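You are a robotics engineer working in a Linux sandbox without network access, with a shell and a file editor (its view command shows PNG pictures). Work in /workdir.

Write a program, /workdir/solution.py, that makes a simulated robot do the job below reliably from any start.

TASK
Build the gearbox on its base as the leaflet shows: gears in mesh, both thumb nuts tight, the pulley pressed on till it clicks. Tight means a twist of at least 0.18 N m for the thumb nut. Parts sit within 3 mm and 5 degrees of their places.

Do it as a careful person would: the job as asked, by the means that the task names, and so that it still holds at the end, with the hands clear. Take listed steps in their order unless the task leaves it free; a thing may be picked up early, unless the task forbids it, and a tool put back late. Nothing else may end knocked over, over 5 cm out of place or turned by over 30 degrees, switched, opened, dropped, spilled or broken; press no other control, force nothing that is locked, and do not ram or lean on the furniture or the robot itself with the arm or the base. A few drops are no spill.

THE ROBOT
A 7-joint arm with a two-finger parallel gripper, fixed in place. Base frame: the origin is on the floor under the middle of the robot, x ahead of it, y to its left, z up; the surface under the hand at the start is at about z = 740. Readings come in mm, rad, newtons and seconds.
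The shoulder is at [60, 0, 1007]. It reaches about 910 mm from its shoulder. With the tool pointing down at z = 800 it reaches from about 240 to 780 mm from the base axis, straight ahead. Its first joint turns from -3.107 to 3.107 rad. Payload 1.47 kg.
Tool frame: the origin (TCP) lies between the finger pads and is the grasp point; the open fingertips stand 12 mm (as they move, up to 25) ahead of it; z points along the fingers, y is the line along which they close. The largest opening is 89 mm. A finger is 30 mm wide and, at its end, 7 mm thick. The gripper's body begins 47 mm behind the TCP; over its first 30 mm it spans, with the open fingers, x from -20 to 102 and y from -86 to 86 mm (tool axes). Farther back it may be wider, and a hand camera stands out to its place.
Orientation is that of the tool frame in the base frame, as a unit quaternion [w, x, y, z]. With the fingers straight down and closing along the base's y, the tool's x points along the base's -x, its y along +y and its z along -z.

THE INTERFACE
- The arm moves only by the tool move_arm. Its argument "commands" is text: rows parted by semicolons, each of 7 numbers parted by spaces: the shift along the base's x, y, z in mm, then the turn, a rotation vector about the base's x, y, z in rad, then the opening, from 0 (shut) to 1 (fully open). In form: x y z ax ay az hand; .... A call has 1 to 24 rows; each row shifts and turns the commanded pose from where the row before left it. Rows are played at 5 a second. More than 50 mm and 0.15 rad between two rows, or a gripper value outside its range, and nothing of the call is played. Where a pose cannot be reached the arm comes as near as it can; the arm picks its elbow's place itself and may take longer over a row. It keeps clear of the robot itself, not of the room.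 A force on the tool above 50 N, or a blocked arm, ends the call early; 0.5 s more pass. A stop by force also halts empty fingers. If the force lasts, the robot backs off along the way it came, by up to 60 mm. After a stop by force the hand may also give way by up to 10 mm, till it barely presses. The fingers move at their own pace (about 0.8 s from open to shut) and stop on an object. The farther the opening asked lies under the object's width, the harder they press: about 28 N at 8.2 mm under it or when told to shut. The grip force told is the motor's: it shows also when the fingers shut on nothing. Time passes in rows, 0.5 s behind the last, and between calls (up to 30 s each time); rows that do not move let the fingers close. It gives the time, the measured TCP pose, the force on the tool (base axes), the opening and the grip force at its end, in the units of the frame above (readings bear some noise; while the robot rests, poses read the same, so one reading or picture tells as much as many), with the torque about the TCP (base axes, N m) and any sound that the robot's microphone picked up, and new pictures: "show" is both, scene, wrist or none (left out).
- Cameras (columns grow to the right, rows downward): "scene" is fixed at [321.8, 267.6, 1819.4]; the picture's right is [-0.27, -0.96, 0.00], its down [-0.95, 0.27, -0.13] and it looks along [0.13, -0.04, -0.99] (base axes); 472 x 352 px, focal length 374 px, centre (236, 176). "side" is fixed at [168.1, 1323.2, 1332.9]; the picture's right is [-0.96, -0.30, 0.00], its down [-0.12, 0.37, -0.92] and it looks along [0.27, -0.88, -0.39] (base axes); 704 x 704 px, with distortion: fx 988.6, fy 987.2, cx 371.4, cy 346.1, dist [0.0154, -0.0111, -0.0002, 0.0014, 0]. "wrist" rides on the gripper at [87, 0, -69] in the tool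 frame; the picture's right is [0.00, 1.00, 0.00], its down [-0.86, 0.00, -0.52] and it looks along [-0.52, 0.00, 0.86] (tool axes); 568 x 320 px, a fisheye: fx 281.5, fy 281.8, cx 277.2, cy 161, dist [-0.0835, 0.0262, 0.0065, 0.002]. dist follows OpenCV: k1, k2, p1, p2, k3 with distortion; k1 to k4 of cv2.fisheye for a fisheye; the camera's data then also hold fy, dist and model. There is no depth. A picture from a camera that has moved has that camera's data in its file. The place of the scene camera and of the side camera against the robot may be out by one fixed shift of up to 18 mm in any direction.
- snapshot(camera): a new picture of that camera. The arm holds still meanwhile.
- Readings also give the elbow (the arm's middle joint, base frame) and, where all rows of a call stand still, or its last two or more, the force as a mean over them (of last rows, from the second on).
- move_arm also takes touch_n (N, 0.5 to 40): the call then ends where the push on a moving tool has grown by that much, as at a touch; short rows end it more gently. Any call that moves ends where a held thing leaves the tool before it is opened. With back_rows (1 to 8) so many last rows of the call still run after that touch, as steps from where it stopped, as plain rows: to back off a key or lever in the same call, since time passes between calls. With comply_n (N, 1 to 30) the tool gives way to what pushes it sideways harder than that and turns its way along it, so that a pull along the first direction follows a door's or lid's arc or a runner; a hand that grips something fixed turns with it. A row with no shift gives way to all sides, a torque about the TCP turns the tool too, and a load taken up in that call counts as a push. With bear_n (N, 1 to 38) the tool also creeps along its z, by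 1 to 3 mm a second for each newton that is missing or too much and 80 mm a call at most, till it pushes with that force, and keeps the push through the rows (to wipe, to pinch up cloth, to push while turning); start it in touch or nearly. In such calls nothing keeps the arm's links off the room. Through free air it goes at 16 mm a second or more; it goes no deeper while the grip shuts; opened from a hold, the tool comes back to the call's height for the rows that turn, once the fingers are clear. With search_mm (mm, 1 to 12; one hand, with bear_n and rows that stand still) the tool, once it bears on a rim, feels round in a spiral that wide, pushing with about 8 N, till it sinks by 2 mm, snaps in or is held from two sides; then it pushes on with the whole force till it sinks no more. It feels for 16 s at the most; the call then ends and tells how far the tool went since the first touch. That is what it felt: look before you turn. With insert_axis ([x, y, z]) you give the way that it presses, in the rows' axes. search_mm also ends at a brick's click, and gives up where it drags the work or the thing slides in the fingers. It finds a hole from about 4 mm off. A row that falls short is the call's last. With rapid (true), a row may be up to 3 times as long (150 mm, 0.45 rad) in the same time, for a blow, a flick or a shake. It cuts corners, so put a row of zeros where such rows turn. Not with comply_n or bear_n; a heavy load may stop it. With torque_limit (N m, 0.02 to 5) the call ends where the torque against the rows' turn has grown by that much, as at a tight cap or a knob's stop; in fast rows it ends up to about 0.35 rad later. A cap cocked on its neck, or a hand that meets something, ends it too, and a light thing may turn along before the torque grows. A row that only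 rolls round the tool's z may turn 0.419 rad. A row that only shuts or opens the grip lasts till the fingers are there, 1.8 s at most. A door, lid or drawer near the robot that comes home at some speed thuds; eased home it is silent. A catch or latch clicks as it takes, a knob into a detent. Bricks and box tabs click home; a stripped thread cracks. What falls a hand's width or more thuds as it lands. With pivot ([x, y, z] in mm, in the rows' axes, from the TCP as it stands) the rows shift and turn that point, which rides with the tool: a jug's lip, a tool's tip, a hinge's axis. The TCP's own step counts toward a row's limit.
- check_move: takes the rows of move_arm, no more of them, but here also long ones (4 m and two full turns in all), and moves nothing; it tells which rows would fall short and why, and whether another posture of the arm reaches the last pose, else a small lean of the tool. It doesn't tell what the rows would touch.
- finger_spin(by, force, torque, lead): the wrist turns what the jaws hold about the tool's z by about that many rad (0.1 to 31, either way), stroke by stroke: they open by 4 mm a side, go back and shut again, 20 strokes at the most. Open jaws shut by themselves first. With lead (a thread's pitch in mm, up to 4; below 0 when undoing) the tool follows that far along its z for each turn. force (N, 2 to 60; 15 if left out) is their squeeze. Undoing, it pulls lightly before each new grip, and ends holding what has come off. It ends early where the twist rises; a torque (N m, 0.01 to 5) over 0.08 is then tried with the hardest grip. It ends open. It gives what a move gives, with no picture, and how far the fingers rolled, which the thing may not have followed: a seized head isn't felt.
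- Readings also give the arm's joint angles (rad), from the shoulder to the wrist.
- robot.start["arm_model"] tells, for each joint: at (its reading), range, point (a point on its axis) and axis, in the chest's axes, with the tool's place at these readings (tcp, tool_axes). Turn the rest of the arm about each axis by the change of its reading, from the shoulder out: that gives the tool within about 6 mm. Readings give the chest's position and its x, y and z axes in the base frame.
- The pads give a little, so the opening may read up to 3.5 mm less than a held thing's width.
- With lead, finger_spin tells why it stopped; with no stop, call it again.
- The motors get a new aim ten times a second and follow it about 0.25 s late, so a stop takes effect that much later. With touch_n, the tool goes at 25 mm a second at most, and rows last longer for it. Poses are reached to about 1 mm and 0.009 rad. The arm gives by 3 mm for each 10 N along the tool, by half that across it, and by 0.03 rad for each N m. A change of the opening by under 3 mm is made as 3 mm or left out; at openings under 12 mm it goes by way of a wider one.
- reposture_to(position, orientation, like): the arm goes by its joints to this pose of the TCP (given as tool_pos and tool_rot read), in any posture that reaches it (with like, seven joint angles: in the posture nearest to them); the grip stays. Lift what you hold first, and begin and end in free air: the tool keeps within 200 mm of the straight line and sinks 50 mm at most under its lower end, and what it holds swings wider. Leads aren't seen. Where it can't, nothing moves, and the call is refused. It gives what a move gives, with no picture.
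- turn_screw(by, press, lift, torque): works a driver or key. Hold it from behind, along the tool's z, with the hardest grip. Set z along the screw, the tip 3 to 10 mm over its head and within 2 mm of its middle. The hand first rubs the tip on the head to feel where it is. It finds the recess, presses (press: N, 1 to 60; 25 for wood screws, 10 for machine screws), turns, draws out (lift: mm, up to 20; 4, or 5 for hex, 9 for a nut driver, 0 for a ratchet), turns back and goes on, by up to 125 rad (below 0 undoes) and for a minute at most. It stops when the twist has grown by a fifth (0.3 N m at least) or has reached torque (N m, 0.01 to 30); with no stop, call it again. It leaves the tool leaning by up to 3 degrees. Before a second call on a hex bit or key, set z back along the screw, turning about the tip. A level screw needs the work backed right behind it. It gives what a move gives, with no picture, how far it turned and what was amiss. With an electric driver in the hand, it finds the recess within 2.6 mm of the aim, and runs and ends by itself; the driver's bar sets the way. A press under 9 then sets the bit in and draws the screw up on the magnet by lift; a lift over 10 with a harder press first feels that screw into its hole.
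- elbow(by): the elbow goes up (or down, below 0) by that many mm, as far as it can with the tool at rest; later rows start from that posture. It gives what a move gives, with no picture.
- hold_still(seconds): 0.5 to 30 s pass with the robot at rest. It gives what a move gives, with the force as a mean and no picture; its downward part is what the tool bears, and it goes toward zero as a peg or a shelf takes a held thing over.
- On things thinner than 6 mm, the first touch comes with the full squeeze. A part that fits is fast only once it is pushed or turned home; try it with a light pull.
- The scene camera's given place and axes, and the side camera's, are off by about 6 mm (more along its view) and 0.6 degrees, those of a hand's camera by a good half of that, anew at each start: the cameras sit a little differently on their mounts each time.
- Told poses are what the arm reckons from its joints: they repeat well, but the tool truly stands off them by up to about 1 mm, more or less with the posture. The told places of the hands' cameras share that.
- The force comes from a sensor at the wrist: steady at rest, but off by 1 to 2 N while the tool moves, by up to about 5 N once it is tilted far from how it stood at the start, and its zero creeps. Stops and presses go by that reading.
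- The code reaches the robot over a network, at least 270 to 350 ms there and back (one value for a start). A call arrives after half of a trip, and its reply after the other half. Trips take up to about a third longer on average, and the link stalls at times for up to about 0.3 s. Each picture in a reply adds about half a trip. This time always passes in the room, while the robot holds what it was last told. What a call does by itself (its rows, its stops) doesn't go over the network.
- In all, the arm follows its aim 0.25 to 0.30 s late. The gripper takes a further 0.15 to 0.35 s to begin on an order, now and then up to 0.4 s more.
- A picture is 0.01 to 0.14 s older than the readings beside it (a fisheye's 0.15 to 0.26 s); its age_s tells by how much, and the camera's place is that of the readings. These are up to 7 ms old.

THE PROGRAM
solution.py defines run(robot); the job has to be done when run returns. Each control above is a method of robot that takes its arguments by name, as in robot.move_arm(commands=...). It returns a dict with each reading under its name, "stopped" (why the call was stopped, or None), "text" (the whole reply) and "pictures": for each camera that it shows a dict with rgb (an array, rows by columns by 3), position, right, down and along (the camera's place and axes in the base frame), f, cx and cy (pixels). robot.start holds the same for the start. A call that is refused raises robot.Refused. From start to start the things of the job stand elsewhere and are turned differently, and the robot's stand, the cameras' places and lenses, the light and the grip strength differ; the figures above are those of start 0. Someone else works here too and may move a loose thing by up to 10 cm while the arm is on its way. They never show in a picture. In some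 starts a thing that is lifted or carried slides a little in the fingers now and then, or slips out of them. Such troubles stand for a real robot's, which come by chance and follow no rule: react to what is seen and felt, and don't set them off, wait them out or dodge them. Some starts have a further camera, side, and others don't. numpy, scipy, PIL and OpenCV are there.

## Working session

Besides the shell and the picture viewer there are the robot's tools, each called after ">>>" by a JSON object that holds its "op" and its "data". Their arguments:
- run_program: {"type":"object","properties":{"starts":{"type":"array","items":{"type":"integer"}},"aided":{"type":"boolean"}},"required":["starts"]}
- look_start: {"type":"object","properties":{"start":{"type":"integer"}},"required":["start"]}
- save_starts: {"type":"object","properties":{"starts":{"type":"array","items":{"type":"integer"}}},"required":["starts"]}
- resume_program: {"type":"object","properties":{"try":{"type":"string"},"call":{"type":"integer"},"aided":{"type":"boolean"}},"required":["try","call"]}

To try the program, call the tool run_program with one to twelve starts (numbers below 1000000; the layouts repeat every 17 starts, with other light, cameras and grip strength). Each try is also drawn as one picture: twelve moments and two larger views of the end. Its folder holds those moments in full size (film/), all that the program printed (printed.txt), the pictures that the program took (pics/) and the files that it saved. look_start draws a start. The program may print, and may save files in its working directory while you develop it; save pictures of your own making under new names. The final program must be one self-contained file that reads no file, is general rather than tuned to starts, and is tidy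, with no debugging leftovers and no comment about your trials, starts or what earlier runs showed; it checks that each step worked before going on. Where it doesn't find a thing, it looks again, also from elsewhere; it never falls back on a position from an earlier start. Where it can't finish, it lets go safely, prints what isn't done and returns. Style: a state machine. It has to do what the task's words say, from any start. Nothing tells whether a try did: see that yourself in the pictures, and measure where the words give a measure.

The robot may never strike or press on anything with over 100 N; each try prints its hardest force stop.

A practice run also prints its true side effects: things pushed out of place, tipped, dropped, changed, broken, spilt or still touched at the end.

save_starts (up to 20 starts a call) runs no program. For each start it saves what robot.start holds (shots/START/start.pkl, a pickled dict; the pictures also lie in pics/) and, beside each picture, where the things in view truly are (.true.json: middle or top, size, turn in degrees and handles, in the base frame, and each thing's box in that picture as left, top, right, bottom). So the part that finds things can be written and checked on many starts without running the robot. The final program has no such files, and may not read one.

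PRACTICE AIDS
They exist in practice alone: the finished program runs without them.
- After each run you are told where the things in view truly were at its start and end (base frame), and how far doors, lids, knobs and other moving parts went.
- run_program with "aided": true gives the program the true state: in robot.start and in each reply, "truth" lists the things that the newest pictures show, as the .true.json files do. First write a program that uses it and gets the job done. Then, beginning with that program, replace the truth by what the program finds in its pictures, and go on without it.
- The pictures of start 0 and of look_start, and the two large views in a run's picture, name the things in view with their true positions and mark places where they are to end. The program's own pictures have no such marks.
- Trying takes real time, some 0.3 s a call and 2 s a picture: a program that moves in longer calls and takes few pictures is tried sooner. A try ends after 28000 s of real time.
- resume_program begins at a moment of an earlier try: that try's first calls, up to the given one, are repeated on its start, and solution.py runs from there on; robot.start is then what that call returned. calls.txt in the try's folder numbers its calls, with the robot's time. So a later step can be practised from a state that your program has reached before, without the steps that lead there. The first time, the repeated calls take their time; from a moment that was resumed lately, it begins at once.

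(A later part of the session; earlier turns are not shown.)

```bash
cd /workdir; cat src/p1*.py src/p2*.py
```

```text
"""Builds the gearbox of the leaflet with the wrist camera and the wrist force sensor.

Lengths are in mm, angles in rad, forces in N. A tool pose is a TCP position, a heading (the
compass direction of the camera side of the hand) and a pitch (0 with the fingers straight down).
"""
import contextlib
import itertools
import math
from dataclasses import dataclass, field
from enum import Enum, auto
from functools import cached_property, lru_cache

import cv2
import numpy as np
from scipy.spatial.transform import Rotation

# ---------------------------------------------------------------- geometry

X, Y, UP = np.eye(3)
ORIGIN = np.zeros(3)
DEG = math.pi / 180
TABLE_Z = 740.0


def vec(*values):
    return np.array(values, float)


def norm(v):
    return np.linalg.norm(v, axis=-1)


def unit(v):
    return v / (np.linalg.norm(v, axis=-1, keepdims=True) + 1e-12)


def dot(a, b):
    return np.sum(a * b, -1)


def rot(rotation_vector):
    return Rotation.from_rotvec(rotation_vector).as_matrix()


def rotvec(matrix):
    return Rotation.from_matrix(matrix).as_rotvec()


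def wrap(angle, period=2 * math.pi):
    return (angle + period / 2) % period - period / 2


def compass(angle):
    """Level unit vectors at these angles from the x axis."""
    return np.stack([np.cos(angle), np.sin(angle), np.zeros_like(angle, float)], -1)


def bearing_of(v):
    return math.atan2(v[1], v[0])


def swing(a, b):
    """The shortest rotation that takes the direction a to the direction b."""
    axis = np.cross(a, b)
    if norm(axis) < 1e-9:
        axis = 1e-9 * np.cross(a, (1.0, 0.1, 0.0))
    return rot(axis / norm(axis) * math.atan2(norm(axis), a @ b))


def disc(radius):
    return cv2.getStructuringElement(cv2.MORPH_ELLIPSE, (2 * round(radius) + 1,) * 2)


def grid(*ranges):
    return np.stack(np.meshgrid(*ranges, indexing="ij"), -1).reshape(-1, len(ranges)).astype(float)


@dataclass(frozen=True, eq=False)
class Frame:
    """A rigid pose: an origin, and axes as columns."""
    p: np.ndarray
    R: np.ndarray = field(default_factory=lambda: np.eye(3))

    def out(self, local):
        return np.asarray(local, float) @ self.R.T + self.p

    def into(self, world):
        return (np.asarray(world, float) - self.p) @ self.R

    def __matmul__(self, other):
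        return Frame(self.out(other.p), self.R @ other.R)

    def inverse(self):
        return Frame(-self.p @ self.R, self.R.T)

    def moved(self, shift=(0, 0, 0), turn=(0, 0, 0), pivot=None):
        turned, pivot = rot(turn), self.p if pivot is None else pivot
        return Frame(pivot + turned @ (self.p - pivot) + shift, turned @ self.R)

    @property
    def axis(self):
        return self.R[:, 2]

    @cached_property
    def tilt(self):
        return math.acos(np.clip(self.R[2, 2], -1, 1))

    @property
    def yaw(self):
        return bearing_of(self.R[:, 0])


# ---------------------------------------------------------------- the hand and its camera

FULL_OPENING = 88.8
CAMERA_PITCH = 0.5436
NOMINAL_MOUNT = Frame(vec(86.7, 0, -69.3), rot((0, -CAMERA_PITCH, 0)) @ rot((0, 0, math.pi / 2)))


def tool_axes(heading, pitch=0.0):
    x = math.cos(pitch) * compass(heading) + math.sin(pitch) * UP
    z = math.sin(pitch) * compass(heading) - math.cos(pitch) * UP
    return np.column_stack([x, np.cross(z, x), z])


def tip_reach(opening):
    """How far the fingertips, which swing on 55 mm links, stand ahead of the TCP."""
    return math.sqrt(55.0 ** 2 - (opening / 2 - 9.0) ** 2) - 29.9


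def finger_boxes(opening):
    """One finger as boxes (low corner, high corner) in the tool frame; the other is its mirror."""
    pad, tip = opening / 2, tip_reach(opening)
    return np.array([[(-16, pad, tip - 40), (16, pad + 6.5, tip)],
                     [(-10, pad + 6.5, tip - 40), (10, pad + 13, tip - 8)],
                     [(-14, pad + 2, tip - 70), (14, pad + 17, tip - 40)],
                     [(-12, pad + 17, tip - 80), (12, pad + 34, tip - 48)],
                     [(-8, pad + 34, tip - 95), (8, min(pad + 51, 87), tip - 57)]])


def corners(box):
    return grid(*np.transpose(box))


class View:
    """A wrist picture with its fisheye model, its pose and the pixels that the fingers leave free."""

    def __init__(self, picture, tool, opening, mount):
        self.image = np.asarray(picture["rgb"], np.float32)
        self.smooth = cv2.GaussianBlur(self.image, (0, 0), 0.6)
        self.focal = vec(picture["f"], picture["fy"])
        self.centre = vec(picture["cx"], picture["cy"])
        self.dist = np.asarray(picture["dist"], float)
        self.tool, self.camera = tool, tool @ mount
        self.colours, self.unexplained = {}, {}
        self.size = self.image.shape[:2]
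        fingers = [tool.out(corners(box) * (1, side, 1)) for box in finger_boxes(opening) for side in (-1, 1)]
        lens = self.camera.out(circle(170, 100, spacing=20)[0])
        self.free = self.silhouette([lens]) & ~self.silhouette(fingers, grow=2)

    def project(self, points):
        q = self.camera.into(points)
        off_axis = np.hypot(q[..., 0], q[..., 1]) + 1e-9
        angle = np.arctan2(off_axis, q[..., 2])
        return q[..., :2] * (angle * self._stretch(angle) / off_axis)[..., None] * self.focal + self.centre

    def _stretch(self, angle):
        k, s = self.dist, np.minimum(angle, 1.4) ** 2
        return 1 + s * (k[0] + s * (k[1] + s * (k[2] + s * k[3])))

    def _rays(self, pixels):
        xy = (np.asarray(pixels, float) - self.centre) / self.focal
        radius = angle = norm(xy) + 1e-9
        for _ in range(5):
            angle = radius / self._stretch(angle)
        return np.concatenate([xy * (np.sin(angle) / radius)[..., None], np.cos(angle)[..., None]], -1)

    def on_level(self, pixels, z):
        ray = self._rays(pixels) @ self.camera.R.T
        return self.camera.p + ray * ((z - self.camera.p[2]) / np.minimum(ray[..., 2], -0.05))[..., None]

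    def silhouette(self, solids, grow=0):
        """The pixels covered by these convex point sets."""
        mask = np.zeros(self.size, np.uint8)
        for solid in solids:
            hull = cv2.convexHull(np.round(self.project(solid) * 16).astype(np.int32))
            cv2.fillConvexPoly(mask, hull, 1, shift=4)
        return (cv2.dilate(mask, np.ones((2 * grow + 1,) * 2, np.uint8)) if grow else mask) > 0

    def lookup(self, mask, pixels):
        """The mask's values at these pixels; zero beyond the picture."""
        column, row = np.moveaxis(np.round(pixels).astype(int), -1, 0)
        inside = (row >= 2) & (row < self.size[0] - 2) & (column >= 2) & (column < self.size[1] - 2)
        return mask[row * inside, column * inside] * inside

    def sees(self, points):
        return self.lookup(self.free, self.project(points))

    def sample(self, pixels):
        """Colours at a two-dimensional array of pixels."""
        return cv2.remap(self.smooth, pixels.astype(np.float32), None, cv2.INTER_CUBIC, borderMode=cv2.BORDER_REPLICATE)

    @cached_property
    def edges(self):
        """For each of twelve directions, how near (0 to 255) each pixel is to an edge that runs that way."""
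        dx, dy = (cv2.Sobel(self.smooth, -1, *order) / 4 for order in ((1, 0), (0, 1)))
        xx, yy, xy = np.sum(dx * dx, -1), np.sum(dy * dy, -1), np.sum(dx * dy, -1)
        power, normal = np.hypot(xx - yy, 2 * xy), np.arctan2(2 * xy, xx - yy) / 2
        rows, columns = np.indices(self.size, np.float32)
        beside = [cv2.remap(power, columns + side * np.cos(normal), rows + side * np.sin(normal), cv2.INTER_LINEAR) for side in (-1, 1)]
        clear = (power >= np.maximum(*beside)) * power / (power + (4 + 0.04 * norm(self.smooth)) ** 2)
        layers = [clear * np.exp(-(wrap(normal - (k + 6) * 15 * DEG, math.pi) / (20 * DEG)) ** 2) for k in range(12)]
        return np.array([255 * cv2.GaussianBlur(cv2.dilate(layer, disc(1)), (0, 0), 0.8) * self.free for layer in layers], np.uint8)


# ---------------------------------------------------------------- fitting outlines to pictures

def match_edges(view, points, tangents, blur):
    """Looks across each model edge for a picture edge within about `blur` pixels.

    Gives for each point its sensitivity (pixels across the edge per mm of motion), the pixels it is
    off by and a weight from 0 to 1 for how clear the edge is.
    """
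    across = unit(np.cross(points - view.camera.p, tangents))
    pixels, ahead, aside = view.project(np.stack([points, points + 0.1 * tangents, points + 0.1 * across]))
    along = unit(ahead - pixels)
    normal = along[:, ::-1] * (1, -1)
    sensitivity = across * (10 * np.sum((aside - pixels) * normal, 1))[:, None]
    steps = np.arange(-math.ceil(5 * blur) - 3, math.ceil(5 * blur) + 4) / 2
    line = pixels[:, None] + steps[:, None] * normal[:, None]
    left, right = (view.sample(line + side * along[:, None]) for side in (-0.5, 0.5))
    profile = (left + right) / 2
    strength = norm(profile[:, 2:] - profile[:, :-2])
    strength = np.maximum(strength - 0.7 * norm(left - right)[:, 1:-1], 0)
    before, peak, after = strength[:, :-2], strength[:, 1:-1], strength[:, 2:]
    place = steps[2:-2] + 0.25 * (after - before) / np.maximum(2 * peak - before - after, 1e-3)
    floor = 3 + 0.04 * norm(profile[:, 2:-2])
    clear = ((peak >= before) & (peak > after)) * peak ** 2 / (peak ** 2 + floor ** 2)
    vote = clear * np.exp(-0.5 * np.minimum((place / blur) ** 2, 50))
    best = np.arange(len(points)), np.argmax(vote * np.sqrt(peak), 1)
    return sensitivity, np.where(vote[best] > 0, place[best], 0), vote[best]


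def visible_outline(shape, pose, view):
    points, tangents = shape.outline(pose.into(view.camera.p))
    points, tangents = pose.out(points), tangents @ pose.R.T
    seen = view.sees(points)
    return points[seen], tangents[seen]


def sweep(shape, pose, views, shifts):
    """Tries all these small level shifts; gives the best pose and the share of its outline that lies on edges."""
    votes, count = np.zeros(len(shifts)), 5
    for view in views:
        points, tangents = visible_outline(shape, pose, view)
        pixels, ahead, *nudged = view.project(np.stack([points, points + 0.1 * tangents, points + X, points + Y]))
        direction = np.round(np.arctan2(*(ahead - pixels).T[::-1]) / (15 * DEG)).astype(int) % 12
        column, row = (np.clip(np.c_[(nudged - pixels)[..., i].T, pixels[:, i] + 0.5] @ np.c_[shifts[:, :2], np.ones(len(shifts))].T,
                               0, view.size[1 - i] - 1).astype(np.int32) for i in (0, 1))
        votes += view.edges[direction[:, None], row, column].sum(0)
        count += len(points)
    return pose.moved(shifts[votes.argmax()]), votes.max() / 255 / count


def fit_pose(shape, pose, views, freedom, blurs=(3, 2.2, 1.5, 1, 0.8, 0.8)):
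    """Moves the pose till the shape's outline lies on the pictures' edges.

    The columns of `freedom` are the allowed motions (shift, turn), each as large as it is likely to
    be. Gives the pose and the share of the outline that found an edge.
    """
    amount, score = np.zeros(freedom.shape[1]), 0.0
    for blur in blurs:
        rows, offsets, weights = [], [], []
        pivot = pose.out(shape.middle)
        for view in views:
            points, tangents = visible_outline(shape, pose, view)
            if len(points):
                sensitivity, offset, weight = match_edges(view, points, tangents, blur)
                rows.append(np.hstack([sensitivity, np.cross(points - pivot, sensitivity)]) @ freedom)
                offsets.append(offset)
                weights.append(weight)
        if not rows:
            return pose, 0.0
        rows, offsets, weights = np.vstack(rows), np.hstack(offsets), np.hstack(weights)
        step = np.linalg.solve(rows.T * weights @ rows + np.eye(len(amount)), rows.T @ (weights * offsets) - amount)
        amount += step
        pose = pose.moved(*np.split(freedom @ step, 2), pivot)
        score = weights.sum() / (len(weights) + 5)
    return pose, score


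def freedoms(shifts=(), turns=()):
    return np.array([np.r_[s, 0, 0, 0] for s in shifts] + [np.r_[0, 0, 0, t] for t in turns], float).T


def circle(radius, height, centre=(0, 0), spacing=2.0):
    angles = np.linspace(0, 2 * math.pi, max(16, int(2 * math.pi * radius / spacing)), endpoint=False)
    return radius * compass(angles) + (*centre, height), compass(angles + math.pi / 2)


def segment(a, b, spacing=2.0):
    a, b = vec(*a), vec(*b)
    count = max(1, int(norm(b - a) / spacing))
    return a + np.outer((np.arange(count) + 0.5) / count, b - a), np.tile(unit(b - a), (count, 1))


def rectangle(x0, x1, y0, y1, height, corner=1.0, spacing=3.0):
    return ([segment((x, y0 + corner, height), (x, y1 - corner, height), spacing) for x in (x0, x1)]
            + [segment((x0 + corner, y, height), (x1 - corner, y, height), spacing / 2) for y in (y0, y1)])


def cylinder(radius, low, high, centre=(0, 0)):
    return np.vstack([circle(radius, height, centre, spacing=6)[0] for height in (low, high)])


def joined(edges):
    return tuple(np.vstack(side) for side in zip(*edges))


# ---------------------------------------------------------------- the parts of the kit

HOLE_PITCH = 38.45
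STUD_Y = 80.0
STUD_TOP = 63.3
BASE_HEIGHT = 22.0
BOARD_HEIGHT = 11.0
LEAFLET_SLOPE = 62 * DEG


@dataclass(frozen=True)
class Band:
    """A cylindrical section of a part. Teeth stand on it from `root` out to `radius`."""
    radius: float
    low: float
    high: float
    painted: bool = True
    teeth: int = 0
    root: float = 0.0


class Turned:
    """A round part, as a stack of bands along z from its foot."""

    def __init__(self, name, colour, bands, bore=0.0, rings=(), either_way=False, clarity=1.0):
        self.name, self.colour, self.bands = name, colour, bands
        self.bore, self.either_way, self.clarity = bore, either_way, clarity
        self.height, self.radius = bands[-1].high, max(b.radius for b in bands)
        self.middle = vec(0, 0, self.height / 2)
        painted = [b for b in bands if b.painted]
        areas = [b.radius * (b.high - b.low) for b in painted]
        self.heart = UP * np.average([(b.low + b.high) / 2 for b in painted], weights=areas)
        self.paint_radius = max(6.0, np.average([b.radius for b in painted], weights=areas))
        rims = [(b.root or b.radius - 0.1, h) for b in bands for h in (b.low, b.high)]
        rims += [(bore, h) for h in (0, self.height) if bore] + list(rings)
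        self.rims = joined([circle(r, h) for r, h in rims])
        self.solids = [cylinder(b.radius, b.low, b.high) for b in bands]
        self.paint = [cylinder((b.radius + (b.root or b.radius)) / 2, b.low, b.high) for b in painted]
        self.unpainted = [solid for solid, b in zip(self.solids, bands) if not b.painted] + [circle(*ring)[0] for ring in rings]
        self.skin = np.vstack([circle(r, h, spacing=3)[0] for b in bands for r, h in
                               [(b.radius, h) for h in np.linspace(b.low, b.high, 2 + int((b.high - b.low) / 6))]
                               + [(r, b.high) for r in np.arange(b.radius - 6, 3, -6)]])

    def outline(self, eye):
        edges = [self.rims]
        distance = norm(eye[:2])
        for band in self.bands:
            if distance > band.radius + 1 and band.high - band.low > 3 and not band.teeth:
                for side in (-1, 1):
                    flank = band.radius * compass(bearing_of(eye) + side * math.acos(band.radius / distance))
                    edges.append(segment(flank + UP * band.low, flank + UP * band.high, 2 * norm(eye) / distance))
        points, tangents = joined(edges)
        shown = ~self.hides(points, eye)
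        return points[shown], tangents[shown]

    def hides(self, points, eye):
        ray = eye - points
        nearest = -np.sum(points[:, :2] * ray[:, :2], 1) / (np.sum(ray[:, :2] ** 2, 1) + 1e-9)
        hidden = np.zeros(len(points), bool)
        for band in self.bands:
            a, b = ((h - points[:, 2]) / (ray[:, 2] + 1e-9) for h in (band.low + 0.05, band.high - 0.05))
            enter, leave = np.maximum(np.minimum(a, b), 0), np.minimum(np.maximum(a, b), 1)
            closest = points[:, :2] + np.clip(nearest, enter, leave)[:, None] * ray[:, :2]
            hidden |= (enter < leave) & (norm(closest) < band.radius - 0.25)
        return hidden


class Plate:
    """The bearing plate, lengthwise along y."""
    name, colour, either_way = "bearing plate", "blue", True
    height, radius, bore, clarity = 6.0, 96.0, 0.0, 1.0
    middle = heart = vec(0, 0, 3)
    bands, unpainted = [Band(28, 0, 6)], []
    solids = paint = [np.vstack([cylinder(8, 0, 6, (x, y)) for x in (-20, 20) for y in (-85, 85)])]
    skin = grid(np.linspace(-28, 28, 11), np.linspace(-93, 93, 38), (0, 6))
    face = joined([circle(11.93, 0, (0, y * HOLE_PITCH)) for y in (-1, 0, 1)] + [circle(5.05, 0, (0, y * STUD_Y)) for y in (-1, 1)]
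                  + rectangle(-28, 28, -92.8, 92.8, 0, corner=9))

    def outline(self, eye):
        return self.face[0] + UP * (5.8 if eye[2] > 3 else 0.2), self.face[1]

    def hides(self, points, eye):
        reach = (3 - points[:, 2:]) / (eye[2] - points[:, 2:])
        crossing = points + (eye - points) * reach
        return (reach[:, 0] > 0) & (abs(crossing[:, 0]) < 30) & (abs(crossing[:, 1]) < 95)


def shaft(length, middle, painted=False):
    """The bands of an 8 mm shaft with chamfered ends around its middle bands."""
    return [Band(3, 0, 1.5, painted), Band(4, 1.5, middle[0].low, painted), *middle,
            Band(4, middle[-1].high, length - 1.5, painted), Band(3, length - 1.5, length, painted)]


BEARING = Turned("flange bearing", "red", [Band(11, 0, 5), Band(14, 5, 13)], 4.5, [(r, 13.2) for r in (6.3, 9.2, 11.05)])
PINION = Turned("pinion shaft", "gold", shaft(78, [Band(14, 13, 24, teeth=12, root=9.6), Band(6, 24, 48, False)]), clarity=0.65)
PLAIN_SHAFT = Turned("plain shaft", "steel", shaft(70, [Band(7, 12, 13.8)], True), clarity=0.85)
HEX_SHAFT = Turned("hex shaft", "black", shaft(84, [Band(8.5, 12, 13.8), Band(5.5, 13.8, 39.7)], True), clarity=0.8)
WIDE_SPACER = Turned("wide spacer", "green", [Band(9, 0, 12)], 7.0, either_way=True)
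NARROW_SPACER = Turned("narrow spacer", "gold", [Band(7, 0, 12)], 4.3, either_way=True)
DOUBLE_GEAR = Turned("double gear", "white", [Band(28, 0, 10, teeth=26, root=23.1), Band(14, 10, 24, teeth=12, root=9.1)], 4.2)
OUTPUT_GEAR = Turned("output gear", "orange", [Band(28, 0, 10, teeth=26, root=23.1), Band(11, 10, 24)], 5.8)
STANDOFF = Turned("long standoff", "steel", [Band(7, 0, 48)], 4.3, either_way=True)
NUT = Turned("thumb nut", "gold", [Band(8.5, 0, 5), Band(14.1, 5, 15)], 4.45)
PULLEY = Turned("pulley", "black", [Band(16, 0, 15)], 4.6, either_way=True)
PLATE = Plate()


@dataclass(frozen=True)
class Step:
    """One step of the leaflet. Heights are those of the part's foot over the deck."""
    kind: object
    y: float
    seat: float
    mouth: float  # where it enters its hole or meets its shaft
    ledges: tuple = ()  # where flats or teeth have to line up
    mate: object = None  # the gear that it meshes with


MOTOR, MIDDLE, WHEEL = HOLE_PITCH, 0.0, -HOLE_PITCH
STEPS = [
    *(Step(BEARING, y, -5, 0) for y in (MOTOR, MIDDLE, WHEEL)),
    Step(PINION, MOTOR, -4, 8), Step(PLAIN_SHAFT, MIDDLE, -4, 8), Step(HEX_SHAFT, WHEEL, -4, 8),
    Step(WIDE_SPACER, WHEEL, 10, 80), Step(DOUBLE_GEAR, MIDDLE, 10, 66, (20,), PINION),
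    Step(NARROW_SPACER, MIDDLE, 34, 66), Step(OUTPUT_GEAR, WHEEL, 22, 80, (36, 34), DOUBLE_GEAR),
    *(Step(STANDOFF, y, 0, STUD_TOP) for y in (STUD_Y, -STUD_Y)),
    Step(PLATE, MIDDLE, 48, STUD_TOP),
    Step(BEARING, MOTOR, 49, 74), Step(BEARING, MIDDLE, 49, 66), Step(BEARING, WHEEL, 49, 80),
    *(Step(NUT, y, 61, STUD_TOP) for y in (STUD_Y, -STUD_Y)),
    Step(PULLEY, WHEEL, 64.2, 80),
]
DRIVEN_HOME = {NUT: 7.0, PULLEY: 1.5}


@dataclass(eq=False)
class Part:
    kind: object
    pose: Frame
    score: float = 1.0

    @property
    def centre(self):
        return self.pose.out(self.kind.middle)

    @property
    def skin(self):
        return self.pose.out(self.kind.skin)

    @property
    def solids(self):
        return [self.pose.out(solid) for solid in self.kind.solids]

    def contains(self, point):
        x, y, z = self.pose.into(point)
        if self.kind is PLATE:
            return abs(x) < 28 and abs(y) < 93 and 0 < z < 6
        return any(math.hypot(x, y) < b.radius + 2 and b.low - 2 < z < b.high + 2 for b in self.kind.bands)


class Gearbox:
    """The base with the parts built on it so far; x runs away from the label, y towards MOTOR."""
    middle = ORIGIN
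    deck = joined([circle(11.93, 0, (0, y * HOLE_PITCH)) for y in (-1, 0, 1)] + rectangle(-28, 28, -92.8, 92.8, 0, corner=9))
    label = joined(rectangle(-43, -30.66, -100.1, 100.1, -11.7, spacing=1.5))
    bare = ([grid((-45, 45), (-105, 105), (-BASE_HEIGHT, -11.5)), grid((-28, 28), (-93, 93), (-12, 0))]
            + [cylinder(4, 0, STUD_TOP, (0, y)) for y in (-STUD_Y, STUD_Y)])
    coloured = [(bare[1], "blue"), (grid((-45, -28), (-105, 105), (-22, -12)), "gold"), (grid((28, 45), (-105, 105), (-22, -12)), "steel"),
                *((solid, "steel") for solid in bare[2:] + [grid((-45, 45), (y - 6, y + 6), (-22, -12)) for y in (-99, 99)])]

    def __init__(self):
        self.parts = []

    @property
    def solids(self):
        return self.bare + [solid for part in self.parts for solid in part.solids]

    def outline(self, eye):
        points, tangents = self.label
        crossing = points + (eye - points) * (-points[:, 2:] / (eye[2] - points[:, 2:]))
        shown = (abs(crossing[:, 0]) > 29.5) | (abs(crossing[:, 1]) > 95)
        edges = [self.deck, (points[shown], tangents[shown])]
        for part in self.parts:
            points, tangents = joined(edges)
            shown = ~part.kind.hides(points - part.pose.p, eye - part.pose.p)
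            edges = [(points[shown], tangents[shown])]
            if part.kind in (BEARING, PLATE):
                points, tangents = part.kind.outline(eye - part.pose.p)
                edges.append((points[::3] + part.pose.p, tangents[::3]))
        return joined(edges)


class Board:
    """One of the two boards that the parts are laid out on: one has a rack, the other rails and pegs."""
    middle = ORIGIN
    face = joined(rectangle(-120, 120, -100, 100, 0, spacing=6))
    slab = grid((-120, 120), (-100, 100), (-BOARD_HEIGHT, 0))
    rack = [grid((77, 107), (-92.5, 92.5), (0, 12.5))]
    rack_holes, standoff_pegs = grid([92], (-60, 0, 60), [1]), grid([92], (72, 24), [0])
    pegs = ([grid((-15, 55), (y - 5, y + 5), (0, 10)) for y in (-58, 58)]
            + [cylinder(radius, 0, height, (92, y)) for y, radius, height in ((72, 3.7, 15), (24, 3.7, 15), (-24, 3.4, 9), (-72, 5.5, 9))])

    def outline(self, eye):
        return self.face


BOARD = Board()
```

```bash
cd /workdir; cat src/p3*.py src/p4*.py
```

```text
# ---------------------------------------------------------------- colours and maps

WOOD = vec(220, 200, 150)


def wood_colour(views):
    """How the bench looks to this camera in this light."""
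    pixels = np.vstack([v.smooth[v.free][::7] for v in views]) + 6
    red, blue = np.log(pixels[:, 0] / pixels[:, 1]), np.log(pixels[:, 2] / pixels[:, 1])
    woody = (abs(red - 0.08) < 0.11) & (abs(blue + 0.27) < 0.15) & (pixels[:, 1] > np.median(pixels[:, 1]))
    return np.median(pixels[woody], 0) - 6 if woody.any() else WOOD


def patches_of(mask):
    return cv2.findContours(mask.astype(np.uint8), cv2.RETR_EXTERNAL, cv2.CHAIN_APPROX_SIMPLE)[0]


def filled(mask, convex):
    """The mask without specks and with its small patches made solid."""
    mask = cv2.morphologyEx(cv2.medianBlur(mask.astype(np.uint8), 3), cv2.MORPH_CLOSE, disc(2))
    for patch in patches_of(mask):
        hull = cv2.convexHull(patch)
        if cv2.contourArea(hull) < 6000:
            cv2.drawContours(mask, [hull if convex else patch], 0, 1, cv2.FILLED)
    return mask > 0


def name_colours(view, wood):
    """Gives the view one mask for each colour of the kit."""
    r, g, b = np.moveaxis(view.smooth * (WOOD / wood).astype(np.float32) + 6, -1, 0)
    warm, yellow, value = np.log(r / g), np.log(g / b), np.maximum(np.maximum(r, g), b)
    bench = (abs(warm - 0.3 * yellow) < 0.07) & (abs(yellow - 0.28) < 0.17)
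    board = (abs(warm - 0.26) < 0.09) & (abs(yellow - 0.08 - 1.3 * warm) < 0.1)
    level = np.r_[value[bench & view.free & (value > 70)], 1.45 * value[board & view.free & (value > 70)], 220]
    value = value / np.median(level)
    neutral = (abs(warm) < 0.065) & (abs(yellow - 0.03) < 0.13)
    masks = {
        "red": (warm > 0.22) & (warm > 1.5 * yellow + 0.06) & (value > 0.12),
        "orange": (warm > 0.35) & (yellow > 0.75 * warm) & (yellow < 2.7 * warm) & (value > np.where(warm > 0.7, 0.3, 0.6)),
        "gold": ((yellow > 2.1 * warm + 0.3) | ((yellow > 1) & (yellow > 2 * warm))) & (warm > -0.1) & (warm < 0.75) & (value > 0.25),
        "green": (warm < -0.12) & (yellow > 0.25) & (value > 0.1),
        "blue": (warm < -0.25) & (yellow < -0.12) & (value > 0.15),
        "white": neutral & (value > 0.55),
        "steel": neutral & (value > 0.3),
        "black": ((value < 0.3) & (abs(warm - 0.2) < 0.35)) | (neutral & (value < 0.6)),
    }
    view.colours = {name: filled(mask & view.free, name in ("red", "green", "gold")) for name, mask in masks.items()}
    view.unexplained = {name: mask.copy() for name, mask in view.colours.items()}
    view.colours.update(bench=bench & (value > 0.35), board=board & (value > 0.3), teal=(warm < -0.2) & (abs(yellow) < 0.25))
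    return view


class Map:
    """A level grid of square cells around a centre; layers over it are indexed by x, then y."""

    def __init__(self, centre, half_x, half_y, cell):
        self.cell, self.corner = cell, vec(centre[0] - half_x, centre[1] - half_y)
        xs, ys = np.arange(0, 2 * half_x + 1, cell), np.arange(0, 2 * half_y + 1, cell)
        self.shape, self.xy = (len(xs), len(ys)), grid(xs, ys) + self.corner

    def at(self, z):
        return np.c_[self.xy, np.broadcast_to(z, len(self.xy))]

    def share(self, views, colour, z):
        """For each cell, were it at height z, the share of the views that show it in this colour."""
        cells = self.at(z)
        votes, total = np.zeros((2, len(cells)))
        for view in views:
            pixels = view.project(cells)
            weight = view.lookup(view.free, pixels) * (250 / norm(cells - view.camera.p)) ** 4
            votes += weight * view.lookup(view.colours[colour], pixels)
            total += weight
        return (votes / (total + 1e-6)).reshape(self.shape).astype(np.float32)

    def read(self, layer, points):
        index = np.clip(np.round((points[..., :2] - self.corner) / self.cell).astype(int), 0, np.array(self.shape) - 1)
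        return layer[index[..., 0], index[..., 1]]

    def cover(self, layer, points, value):
        """Sets the cells under the convex hull of the points."""
        index = np.round((points[:, :2] - self.corner) / self.cell * 16).astype(np.int32)
        cv2.fillConvexPoly(layer, cv2.convexHull(index[:, ::-1].copy()), float(value), shift=4)

    def match(self, patches, yaws, z):
        """The pose at which the patches (layer, x0, x1, y0, y1) stand out most from their rims, and by how much."""
        half = int(max(norm(vec(*patch[2::2])) for patch in patches) / self.cell) + 10
        cells = grid(*[np.arange(-half, half + 1) * self.cell] * 2, [0])
        best, best_contrast = None, -math.inf
        for yaw in yaws:
            x, y, _ = (cells @ rot(UP * yaw)).T.reshape(3, 2 * half + 1, -1)
            contrast = 0
            for layer, x0, x1, y0, y1 in patches:
                beyond = np.max([x0 - x, x - x1, y0 - y, y - y1], 0)
                inside = np.clip(0.5 - beyond / self.cell, 0, 1)
                rim = (beyond < 15) - inside
                contrast += cv2.filter2D(layer, -1, inside / inside.sum() - rim / rim.sum()) / len(patches)
            if contrast.max() > best_contrast:
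                best, best_contrast = Frame(vec(*self.xy[contrast.argmax()], z), rot(UP * yaw)), contrast.max()
        return best, best_contrast


# ---------------------------------------------------------------- finding the base and calibrating

SLIDING = freedoms([5 * X, 5 * Y], [0.1 * UP])
RISING = freedoms([5 * UP])
TUMBLING = freedoms([5 * X, 5 * Y, 5 * UP], [0.5 * X, 0.5 * Y, 0.5 * UP])


def find_base(views):
    """The rough pose of the blue deck that has a yellow label beside it, if the views show it."""
    area, z = Map(views[0].camera.p, 330, 450, 3.0), TABLE_Z + BASE_HEIGHT
    patches = [(area.share(views, "blue", z), -28, 28, -93, 93), (area.share(views, "gold", z - 12), -44, -30, -100, 100)]
    pose, contrast = area.match(patches, np.arange(0, 360, 3) * DEG, z)
    label = pose.out(grid((-41, -37, -33), np.arange(-90, 91, 5), [0]))
    return pose if contrast > 0.35 and area.read(patches[1][0], label).mean() > 0.25 else None


def calibrate(views, base):
    """Fits the bare base's pose and the camera's seat on the hand to pictures from several sides."""
    mount = NOMINAL_MOUNT
    for blur in (14, 12, 10, 8, 6, 5, 4, 3, 2, 1.5, 1, 0.8, 0.8):
        rows, offsets, weights = [np.zeros((1, 12))], [0.0], [0.0]
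        for view in views:
            view.camera = view.tool @ mount
            points, tangents = visible_outline(Gearbox(), base, view)
            if len(points):
                sensitivity, offset, weight = match_edges(view, points, tangents, blur)
                rows.append(np.hstack([sensitivity, np.cross(points - base.p, sensitivity), -sensitivity @ view.tool.R,
                                       -np.cross(points - view.camera.p, sensitivity) @ view.tool.R]))
                offsets.append(offset)
                weights.append(weight)
        rows, offsets, weights = np.vstack(rows), np.hstack(offsets), np.hstack(weights)
        damping = np.diag(vec(1, 1, 10, 1e6, 1e6, 1e3, 1, 1, 1, 1e6, 1e6, 1e6) * (blur ** 2 if blur > 2 else 0.001))
        step = np.linalg.solve(rows.T * weights @ rows + damping, rows.T @ (weights * offsets))
        base, mount = base.moved(step[:3], step[3:6]), mount.moved(step[6:9], step[9:])
    return base, mount, weights.mean()


# ---------------------------------------------------------------- finding loose parts

SURE, LIKELY = 0.56, 0.36
LEVELS = TABLE_Z + vec(0, BOARD_HEIGHT, BASE_HEIGHT)


def nearest_views(views, point, count):
    return sorted(views, key=lambda view: norm(view.camera.p - point))[:count]


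def best_views(views, point):
    return nearest_views([view for view in views if view.sees(point)], point, 4)


def explain(views, solids, colour):
    """Takes a known thing out of the search for parts of any colour that it could be mistaken for."""
    neutral = ["white", "steel", "black"]
    alike = [colour] if colour == "blue" else neutral if colour in neutral else neutral + ["red", "orange", "gold", colour]
    for view in views:
        elsewhere = ~view.silhouette([s for s in solids if view.camera.into(s)[:, 2].min() > 20], grow=3)
        for name in alike:
            view.unexplained[name] &= elsewhere


class Volume:
    """The space over an area's clear cells, with the pixel that each view shows each of its cells in."""
    levels = TABLE_Z + np.arange(4, 96, 4)

    def __init__(self, views, area, clear):
        self.area, self.sights = area, []
        for view in views:
            near = np.flatnonzero(clear & (norm(area.xy - view.camera.p[:2]) < 1.15 * (view.camera.p[2] - TABLE_Z) + 30))
            numbers = np.arange(view.free.size, dtype=np.int32).reshape(view.size) * view.free
            pixels = [view.lookup(numbers, view.project(area.at(z)[near])) for z in self.levels]
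            self.sights.append((view, near, np.array(pixels)))

    def spots(self, colour, size):
        """Places where the views agree on an unexplained patch of this colour and size, clearest first."""
        total, count = np.zeros((2, len(self.levels), len(self.area.xy)), np.float32)
        for view, near, pixels in self.sights:
            sigma = 0.3 * size * view.focal[0] / (view.camera.p[2] - TABLE_Z)
            patch = cv2.GaussianBlur(view.unexplained[colour].astype(np.float32), (0, 0), sigma)
            around = cv2.blur(patch, (2 * int(5 * sigma) + 1,) * 2)
            total[:, near] += np.sqrt(np.maximum(patch - 0.6 * around, 0)).ravel()[pixels] * (pixels > 0)
            count[:, near] += pixels > 0
        agreed = total / (np.maximum(count, 2) + 0.3)
        strength = agreed.max(0).reshape(self.area.shape)
        peaks = np.flatnonzero((strength >= cv2.dilate(strength, disc(0.6 * size / self.area.cell))) & (strength > 0.2))
        return [vec(*self.area.xy[i], self.levels[agreed[:, i].argmax()]) for i in sorted(peaks, key=lambda i: -strength.flat[i])]


def colour_match(kind, pose, views):
    """How well the part's colour fills its silhouette without spilling over it, from 0 to 1."""
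    inside = area = spilt = 0
    for view in views:
        body = view.silhouette([pose.out(solid) for solid in kind.paint])
        near, far = (cv2.dilate(body.view(np.uint8), np.ones((width, width), np.uint8)) for width in (5, 13))
        body &= ~view.silhouette([pose.out(solid) for solid in kind.unpainted])
        inside += np.count_nonzero(body & view.colours[kind.colour])
        spilt += np.count_nonzero((far > near) & view.unexplained[kind.colour])
        area += np.count_nonzero(body & view.free)
    expected = 0.85 if kind.colour != "steel" else 0.15 if abs(pose.axis[2]) > 0.7 else 0.6
    return min(1.0, inside / (expected * area + spilt + 1))


def fit_part(kind, pose, views, freedom, blurs=(2.2, 1.5, 1.5, 1, 0.8, 0.8)):
    """The part fitted from a first guess, scored by its edges and its colour."""
    pose, edges = fit_pose(kind, pose, views, freedom, blurs)
    part = Part(kind, upended(kind, pose) if kind.either_way and pose.axis[2] < 0 else pose)
    part.score = edges / kind.clarity * (0.3 + 0.7 * colour_match(kind, pose, views)) / (2 if part.skin[:, 2].min() < TABLE_Z - 4 else 1)
    return part


def upended(kind, pose):
    return pose @ Frame(UP * kind.height, rot(Y * math.pi))


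def best_of(parts):
    return max(filter(None, parts), key=lambda part: part.score, default=None)


def is_slender(kind):
    return kind.height > 3 * kind.radius


def refine(kind, pose, views):
    """The part fitted freely, or standing square on a level surface if that fits about as well."""
    free = fit_part(kind, pose, views, TUMBLING)
    level = LEVELS[np.argmin(abs(LEVELS - free.pose.p[2]))]
    if kind is PLATE or free.pose.tilt > 20 * DEG or abs(level - free.pose.p[2]) > 5:
        return free
    square = fit_part(kind, Frame(vec(*free.pose.out(UP * kind.height)[:2], level)), views, SLIDING)
    return Part(kind, square.pose, max(square.score, free.score)) if square.score > 0.88 * free.score else free


def fit_resting(kind, spot, views, axes, tries):
    """The best fit of a part that rests with one of these axes on a level surface and has its colour at the spot."""
    guesses = []
    for axis, level in itertools.product(axes, LEVELS):
        R = swing(UP, axis)
        heights = (kind.skin - kind.heart) @ R[2]
        if level - 10 < spot[2] < level + np.ptp(heights) + 14:
            z = level - heights.min()
            evenly_coloured = is_slender(kind) and not kind.unpainted
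            place = spot if evenly_coloured and axis[2] > 0.7 else np.mean([v.on_level(v.project(spot), z) for v in views], 0)
            along = 30 if evenly_coloured and axis[2] < 0.7 else 12
            shifts = grid(np.arange(-along, along + 1, 1.5), np.arange(-12, 13, 1.5), [0]) @ rot(-UP * bearing_of(axis))
            guesses.append(sweep(kind, Frame(vec(*place[:2], z) - R @ kind.heart, R), views, shifts))
    return best_of(refine(kind, pose, views) for pose, _ in sorted(guesses, key=lambda guess: -guess[1])[:tries])


def fit_upright(kind, spot, views):
    return fit_resting(kind, spot, views, [UP], 2)


def fit_any_way(kind, spot, views):
    tilts, turns = ((80, 90, 100), 36) if is_slender(kind) else ((20, 40, 60, 90, 120, 150), 12)
    axes = [-UP] + [math.sin(t * DEG) * compass(a) + math.cos(t * DEG) * UP for t in tilts for a in np.arange(turns) * 2 * math.pi / turns]
    return best_of([fit_upright(kind, spot, views),
                    fit_resting(kind, spot, views, [axis for axis in axes if axis[2] > -0.01 or not kind.either_way], 10)])


def find_again(part, views):
    """The part as new views show it, or None if it is no longer about where it was."""
    kind, spot = part.kind, part.pose.out(part.kind.heart)
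    fit = refine(kind, part.pose, views)
    for search in (fit_upright, fit_any_way) if kind is not PLATE else ():
        if fit.score < SURE or fit.pose.tilt > 0.01:
            fit = best_of([fit, search(kind, spot, views)])
    return fit if fit.score > LIKELY else None


def find_plate(views, area):
    """The best fit of the plate to the blue that is not yet explained."""
    for view in views:
        view.colours["spare blue"] = view.unexplained["blue"]
    fits = []
    for z in TABLE_Z + vec(3, 21):
        pose, contrast = area.match([(area.share(views, "spare blue", z + 5), -28, 28, -93, 93)], np.arange(-90, 90, 3) * DEG, z)
        if contrast > 0.3:
            near = nearest_views(views, pose.p, 4)
            fits.append(fit_part(PLATE, pose, near, TUMBLING * (1, 1, 1, 0.1, 0.1, 0.2), (6, 5, 4, 3, 2.2, 1.5, 1, 0.8, 0.8)))
    return best_of(fits)


def find_parts(views, area, clear, wanted, hints, least_score):
    """Looks for the wanted kinds of part over the area's clear cells; the hints are likely places for shafts.

    Gives the parts found and the best of the fits that fell short.
    """
    wanted, found, doubts = list(wanted), [], []
    volume = Volume(views, area, clear)

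    def accept(fits, least):
        for part in sorted(filter(None, fits), key=lambda fit: -fit.score):
            if part.kind in wanted and not any(part.contains(p.centre) or p.contains(part.centre) for p in found):
                if part.score < least:
                    doubts.append(part)
                    continue
                wanted.remove(part.kind)
                found.append(part)
                explain(views, part.solids, part.kind.colour)

    def fits_of(kind, fit):
        spots = volume.spots(kind.colour, 1.8 * kind.paint_radius)[:wanted.count(kind) + 5]
        if fit is fit_upright and is_slender(kind):
            spots = [hint + kind.heart for hint in hints] + spots + (volume.spots("black", 2 * kind.bore)[:8] if kind.bore else [])
        sure = []
        for spot in spots:
            near = best_views(views, spot)
            if len(near) > 1 and (fit is fit_upright or len(sure) < wanted.count(kind)) and not any(p.contains(spot) for p in sure):
                part = fit(kind, spot, near)
                sure += [part] if part and part.score > SURE else []
                yield part

    if PLATE in wanted:
        accept([find_plate(views, area)], LIKELY)
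    for colour in ("orange", "red", "green", "gold", "white", "black", "steel"):
        fits = []
        for fit, least in ((fit_upright, SURE), (fit_any_way, least_score)):
            fits += [part for kind in dict.fromkeys(wanted) if kind.colour == colour for part in fits_of(kind, fit)]
            accept(fits, least)
    return found, sorted((part for part in doubts if part.kind in wanted), key=lambda part: -part.score)


def tooth_phase(band, pose, views):
    """The compass direction of one of an upright gear's teeth."""
    angles = np.arange(band.teeth * 16) * 2 * math.pi / (band.teeth * 16)
    wave = 0
    for view in views:
        radii = vec(band.root - 1.5, band.root + 1.5, band.root + 2.3, band.root + 3.1)
        pixels = view.project(pose.out(UP * band.high) + radii[:, None, None] * compass(angles))
        colours = view.sample(pixels)
        likeness = -norm(colours[1:] - colours[0]).mean(0).reshape(band.teeth, -1)
        likeness = (likeness - likeness.mean(1, keepdims=True)) / (likeness.std(1, keepdims=True) + 8)
        seen = view.lookup(view.free, pixels).all(0).reshape(band.teeth, -1).all(1)
        wave += np.sum(likeness[seen] * np.exp(1j * band.teeth * angles[:16]))
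    return np.angle(wave) / band.teeth


# ---------------------------------------------------------------- what is known of the bench

class Terrain:
    """The height of everything on the bench, also grown sideways by several margins."""

    def __init__(self, area, ground, solids):
        self.area, self.heights = area, np.full(area.shape, TABLE_Z, np.float32)
        for solid in sorted(solids, key=lambda points: points[:, 2].max()):
            area.cover(self.heights, solid, solid[:, 2].max())
        self.heights = np.maximum(self.heights, ground)
        self.grown = {}

    def gaps(self, points, margin):
        """How far each point is above the highest thing within `margin` of it."""
        if margin not in self.grown:
            self.grown[margin] = cv2.dilate(self.heights, disc(margin))
        return points[..., 2] - self.area.read(self.grown[margin], points)


class Bench:
    """The gearbox, the loose parts and the things that the hand has to keep off."""

    def __init__(self, base):
        self.base, self.gearbox = base, Gearbox()
        self.loose, self.doubts = [], []
        self.area = Map(base.p, 420, 700, 1.0)
        self.ground = np.full(self.area.shape, TABLE_Z, np.float32)
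        self.boards, self.hints, self.cloths, self.leaflet, self.edge = [], [], [], None, None

    @property
    def built(self):
        return [Part(part.kind, self.base @ part.pose) for part in self.gearbox.parts]

    def terrain(self, without=None):
        solids = self.boards + self.cloths + [self.base.out(solid) for solid in self.gearbox.solids]
        return Terrain(self.area, self.ground, solids + [s for part in self.loose if part is not without for s in part.solids])

    def is_covered(self, part):
        top = part.skin[:, 2].max()
        return any(np.any((norm((other.skin - part.centre)[:, :2]) < min(part.kind.radius, 28)) & (other.skin[:, 2] > top - 2))
                   for other in self.loose if other is not part and other.centre[2] > part.centre[2])

    def roomy_spots(self, terrain):
        """Two spots of bare bench near the base that have much room around them."""
        clear = np.zeros(self.area.shape, np.uint8)
        self.area.cover(clear, self.edge, 1)
        room = cv2.distanceTransform(clear * (terrain.heights < TABLE_Z + 1), cv2.DIST_L2, 3)
        cells = grid(np.arange(-200, 151, 10), np.arange(-400, 401, 10), [0]) + (*self.base.p[:2], TABLE_Z)
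        merit = np.minimum(self.area.read(room, cells), 70) - 0.1 * norm(cells - self.base.out((-60, 0, 0)))
        first = cells[merit.argmax()]
        return first, cells[np.argmax(merit - 100 * (norm(cells - first) < 70))]

    def chart(self, views):
        """Finds the boards, the leaflet, the cloths and the bench's edge in views of the whole bench."""
        area = Map(self.area.corner + (420, 700), 420, 700, 4.0)
        bench, white, red, teal = (area.share(views, colour, TABLE_Z) for colour in ("bench", "white", "red", "teal"))
        brown = area.share(views, "board", TABLE_Z + BOARD_HEIGHT)
        wood = cv2.morphologyEx((bench + brown > 0.3).astype(np.uint8), cv2.MORPH_OPEN, disc(2))
        self.edge = cv2.boxPoints(cv2.minAreaRect(max(patches_of(wood), key=cv2.contourArea)))[:, ::-1] * area.cell + area.corner
        self.chart_boards(views, area, brown)

        cloth = cv2.morphologyEx((red + teal > 0.4).astype(np.uint8), cv2.MORPH_CLOSE, disc(2))
        self.cloths = [np.vstack([np.c_[patch[:, 0, ::-1] * area.cell + area.corner, np.full(len(patch), TABLE_Z + z)] for z in (0, 40)])
                       for patch in patches_of(cv2.dilate(cv2.erode(cloth, disc(7)), disc(9)))]

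        pose, contrast = area.match([(white, 0, 60, -210, 210)], np.arange(-45, 45, 1.5) * DEG, TABLE_Z)
        if contrast > 0.12:
            self.leaflet = pose
            x, y, _ = pose.into(self.area.at(TABLE_Z)).T
            self.ground.flat = TABLE_Z + np.clip(2 * (x + 20), 0, 285) * (abs(y) < 220)

    def chart_boards(self, views, area, brown):
        self.boards, self.hints = [], []
        pale = area.share(views, "bench", TABLE_Z + 23) - area.share(views, "board", TABLE_Z + 23)
        brown = cv2.morphologyEx((brown > 0.4).astype(np.float32), cv2.MORPH_CLOSE, disc(5))
        for _ in range(2):
            pose, contrast = area.match([(brown, -120, 120, -100, 100)], np.arange(-45, 45, 2) * DEG, TABLE_Z + BOARD_HEIGHT)
            if contrast < 0.2:
                return
            near, shifts = nearest_views(views, pose.p, 6), grid(np.arange(-40, 41, 2), np.arange(-40, 41, 2), [0])
            pose, _ = max((sweep(BOARD, pose.moved(turn=UP * turn * DEG), near, shifts) for turn in range(-5, 6)), key=lambda fit: fit[1])
            pose, _ = fit_pose(BOARD, pose, near, SLIDING)
            area.cover(brown, pose.out(BOARD.slab * 1.1), 0)
            racked = area.read(pale, pose.out(grid((85, 99), np.arange(-80, 81, 5), [0]))).mean() > -0.1
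            self.boards += [pose.out(solid) for solid in [BOARD.slab] + (BOARD.rack if racked else BOARD.pegs)]
            self.hints += list(pose.out(BOARD.rack_holes if racked else BOARD.standoff_pegs))

    def explain_known(self, views, parts):
        for solid, colour in self.gearbox.coloured:
            explain(views, [self.base.out(solid)], colour)
        for part in parts + self.built:
            explain(views, part.solids, part.kind.colour)
        explain(views, self.cloths, "green")
        if self.leaflet:
            tiles = grid(np.arange(0, 300, 50), np.arange(-212, 212, 53), [0])
            explain(views, [self.leaflet.out((tile + grid((0, 50), (0, 53), [0])) @ rot(Y * LEAFLET_SLOPE)) for tile in tiles], "green")

    def take_stock(self, views, kinds, centre, half_x, half_y, least):
        """Renews the list of loose parts around the centre; `kinds` are all that should lie about."""
        self.loose = [part for part in self.loose if np.any(abs(part.centre - centre)[:2] > (half_x - 15, half_y - 15))]
        wanted = list(kinds)
        for part in self.loose:
            wanted.remove(part.kind)
        self.explain_known(views, self.loose)
        clear = np.zeros(self.area.shape, np.uint8)
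        self.area.cover(clear, self.edge, 1)
        area = Map(centre, half_x, half_y, 3.0)
        found, self.doubts = find_parts(views, area, self.area.read((clear > 0) & (self.ground < TABLE_Z + 20), area.xy), wanted,
                                        [hint for hint in self.hints if not any(part.contains(hint) for part in self.loose)], least)
        self.loose += found
```

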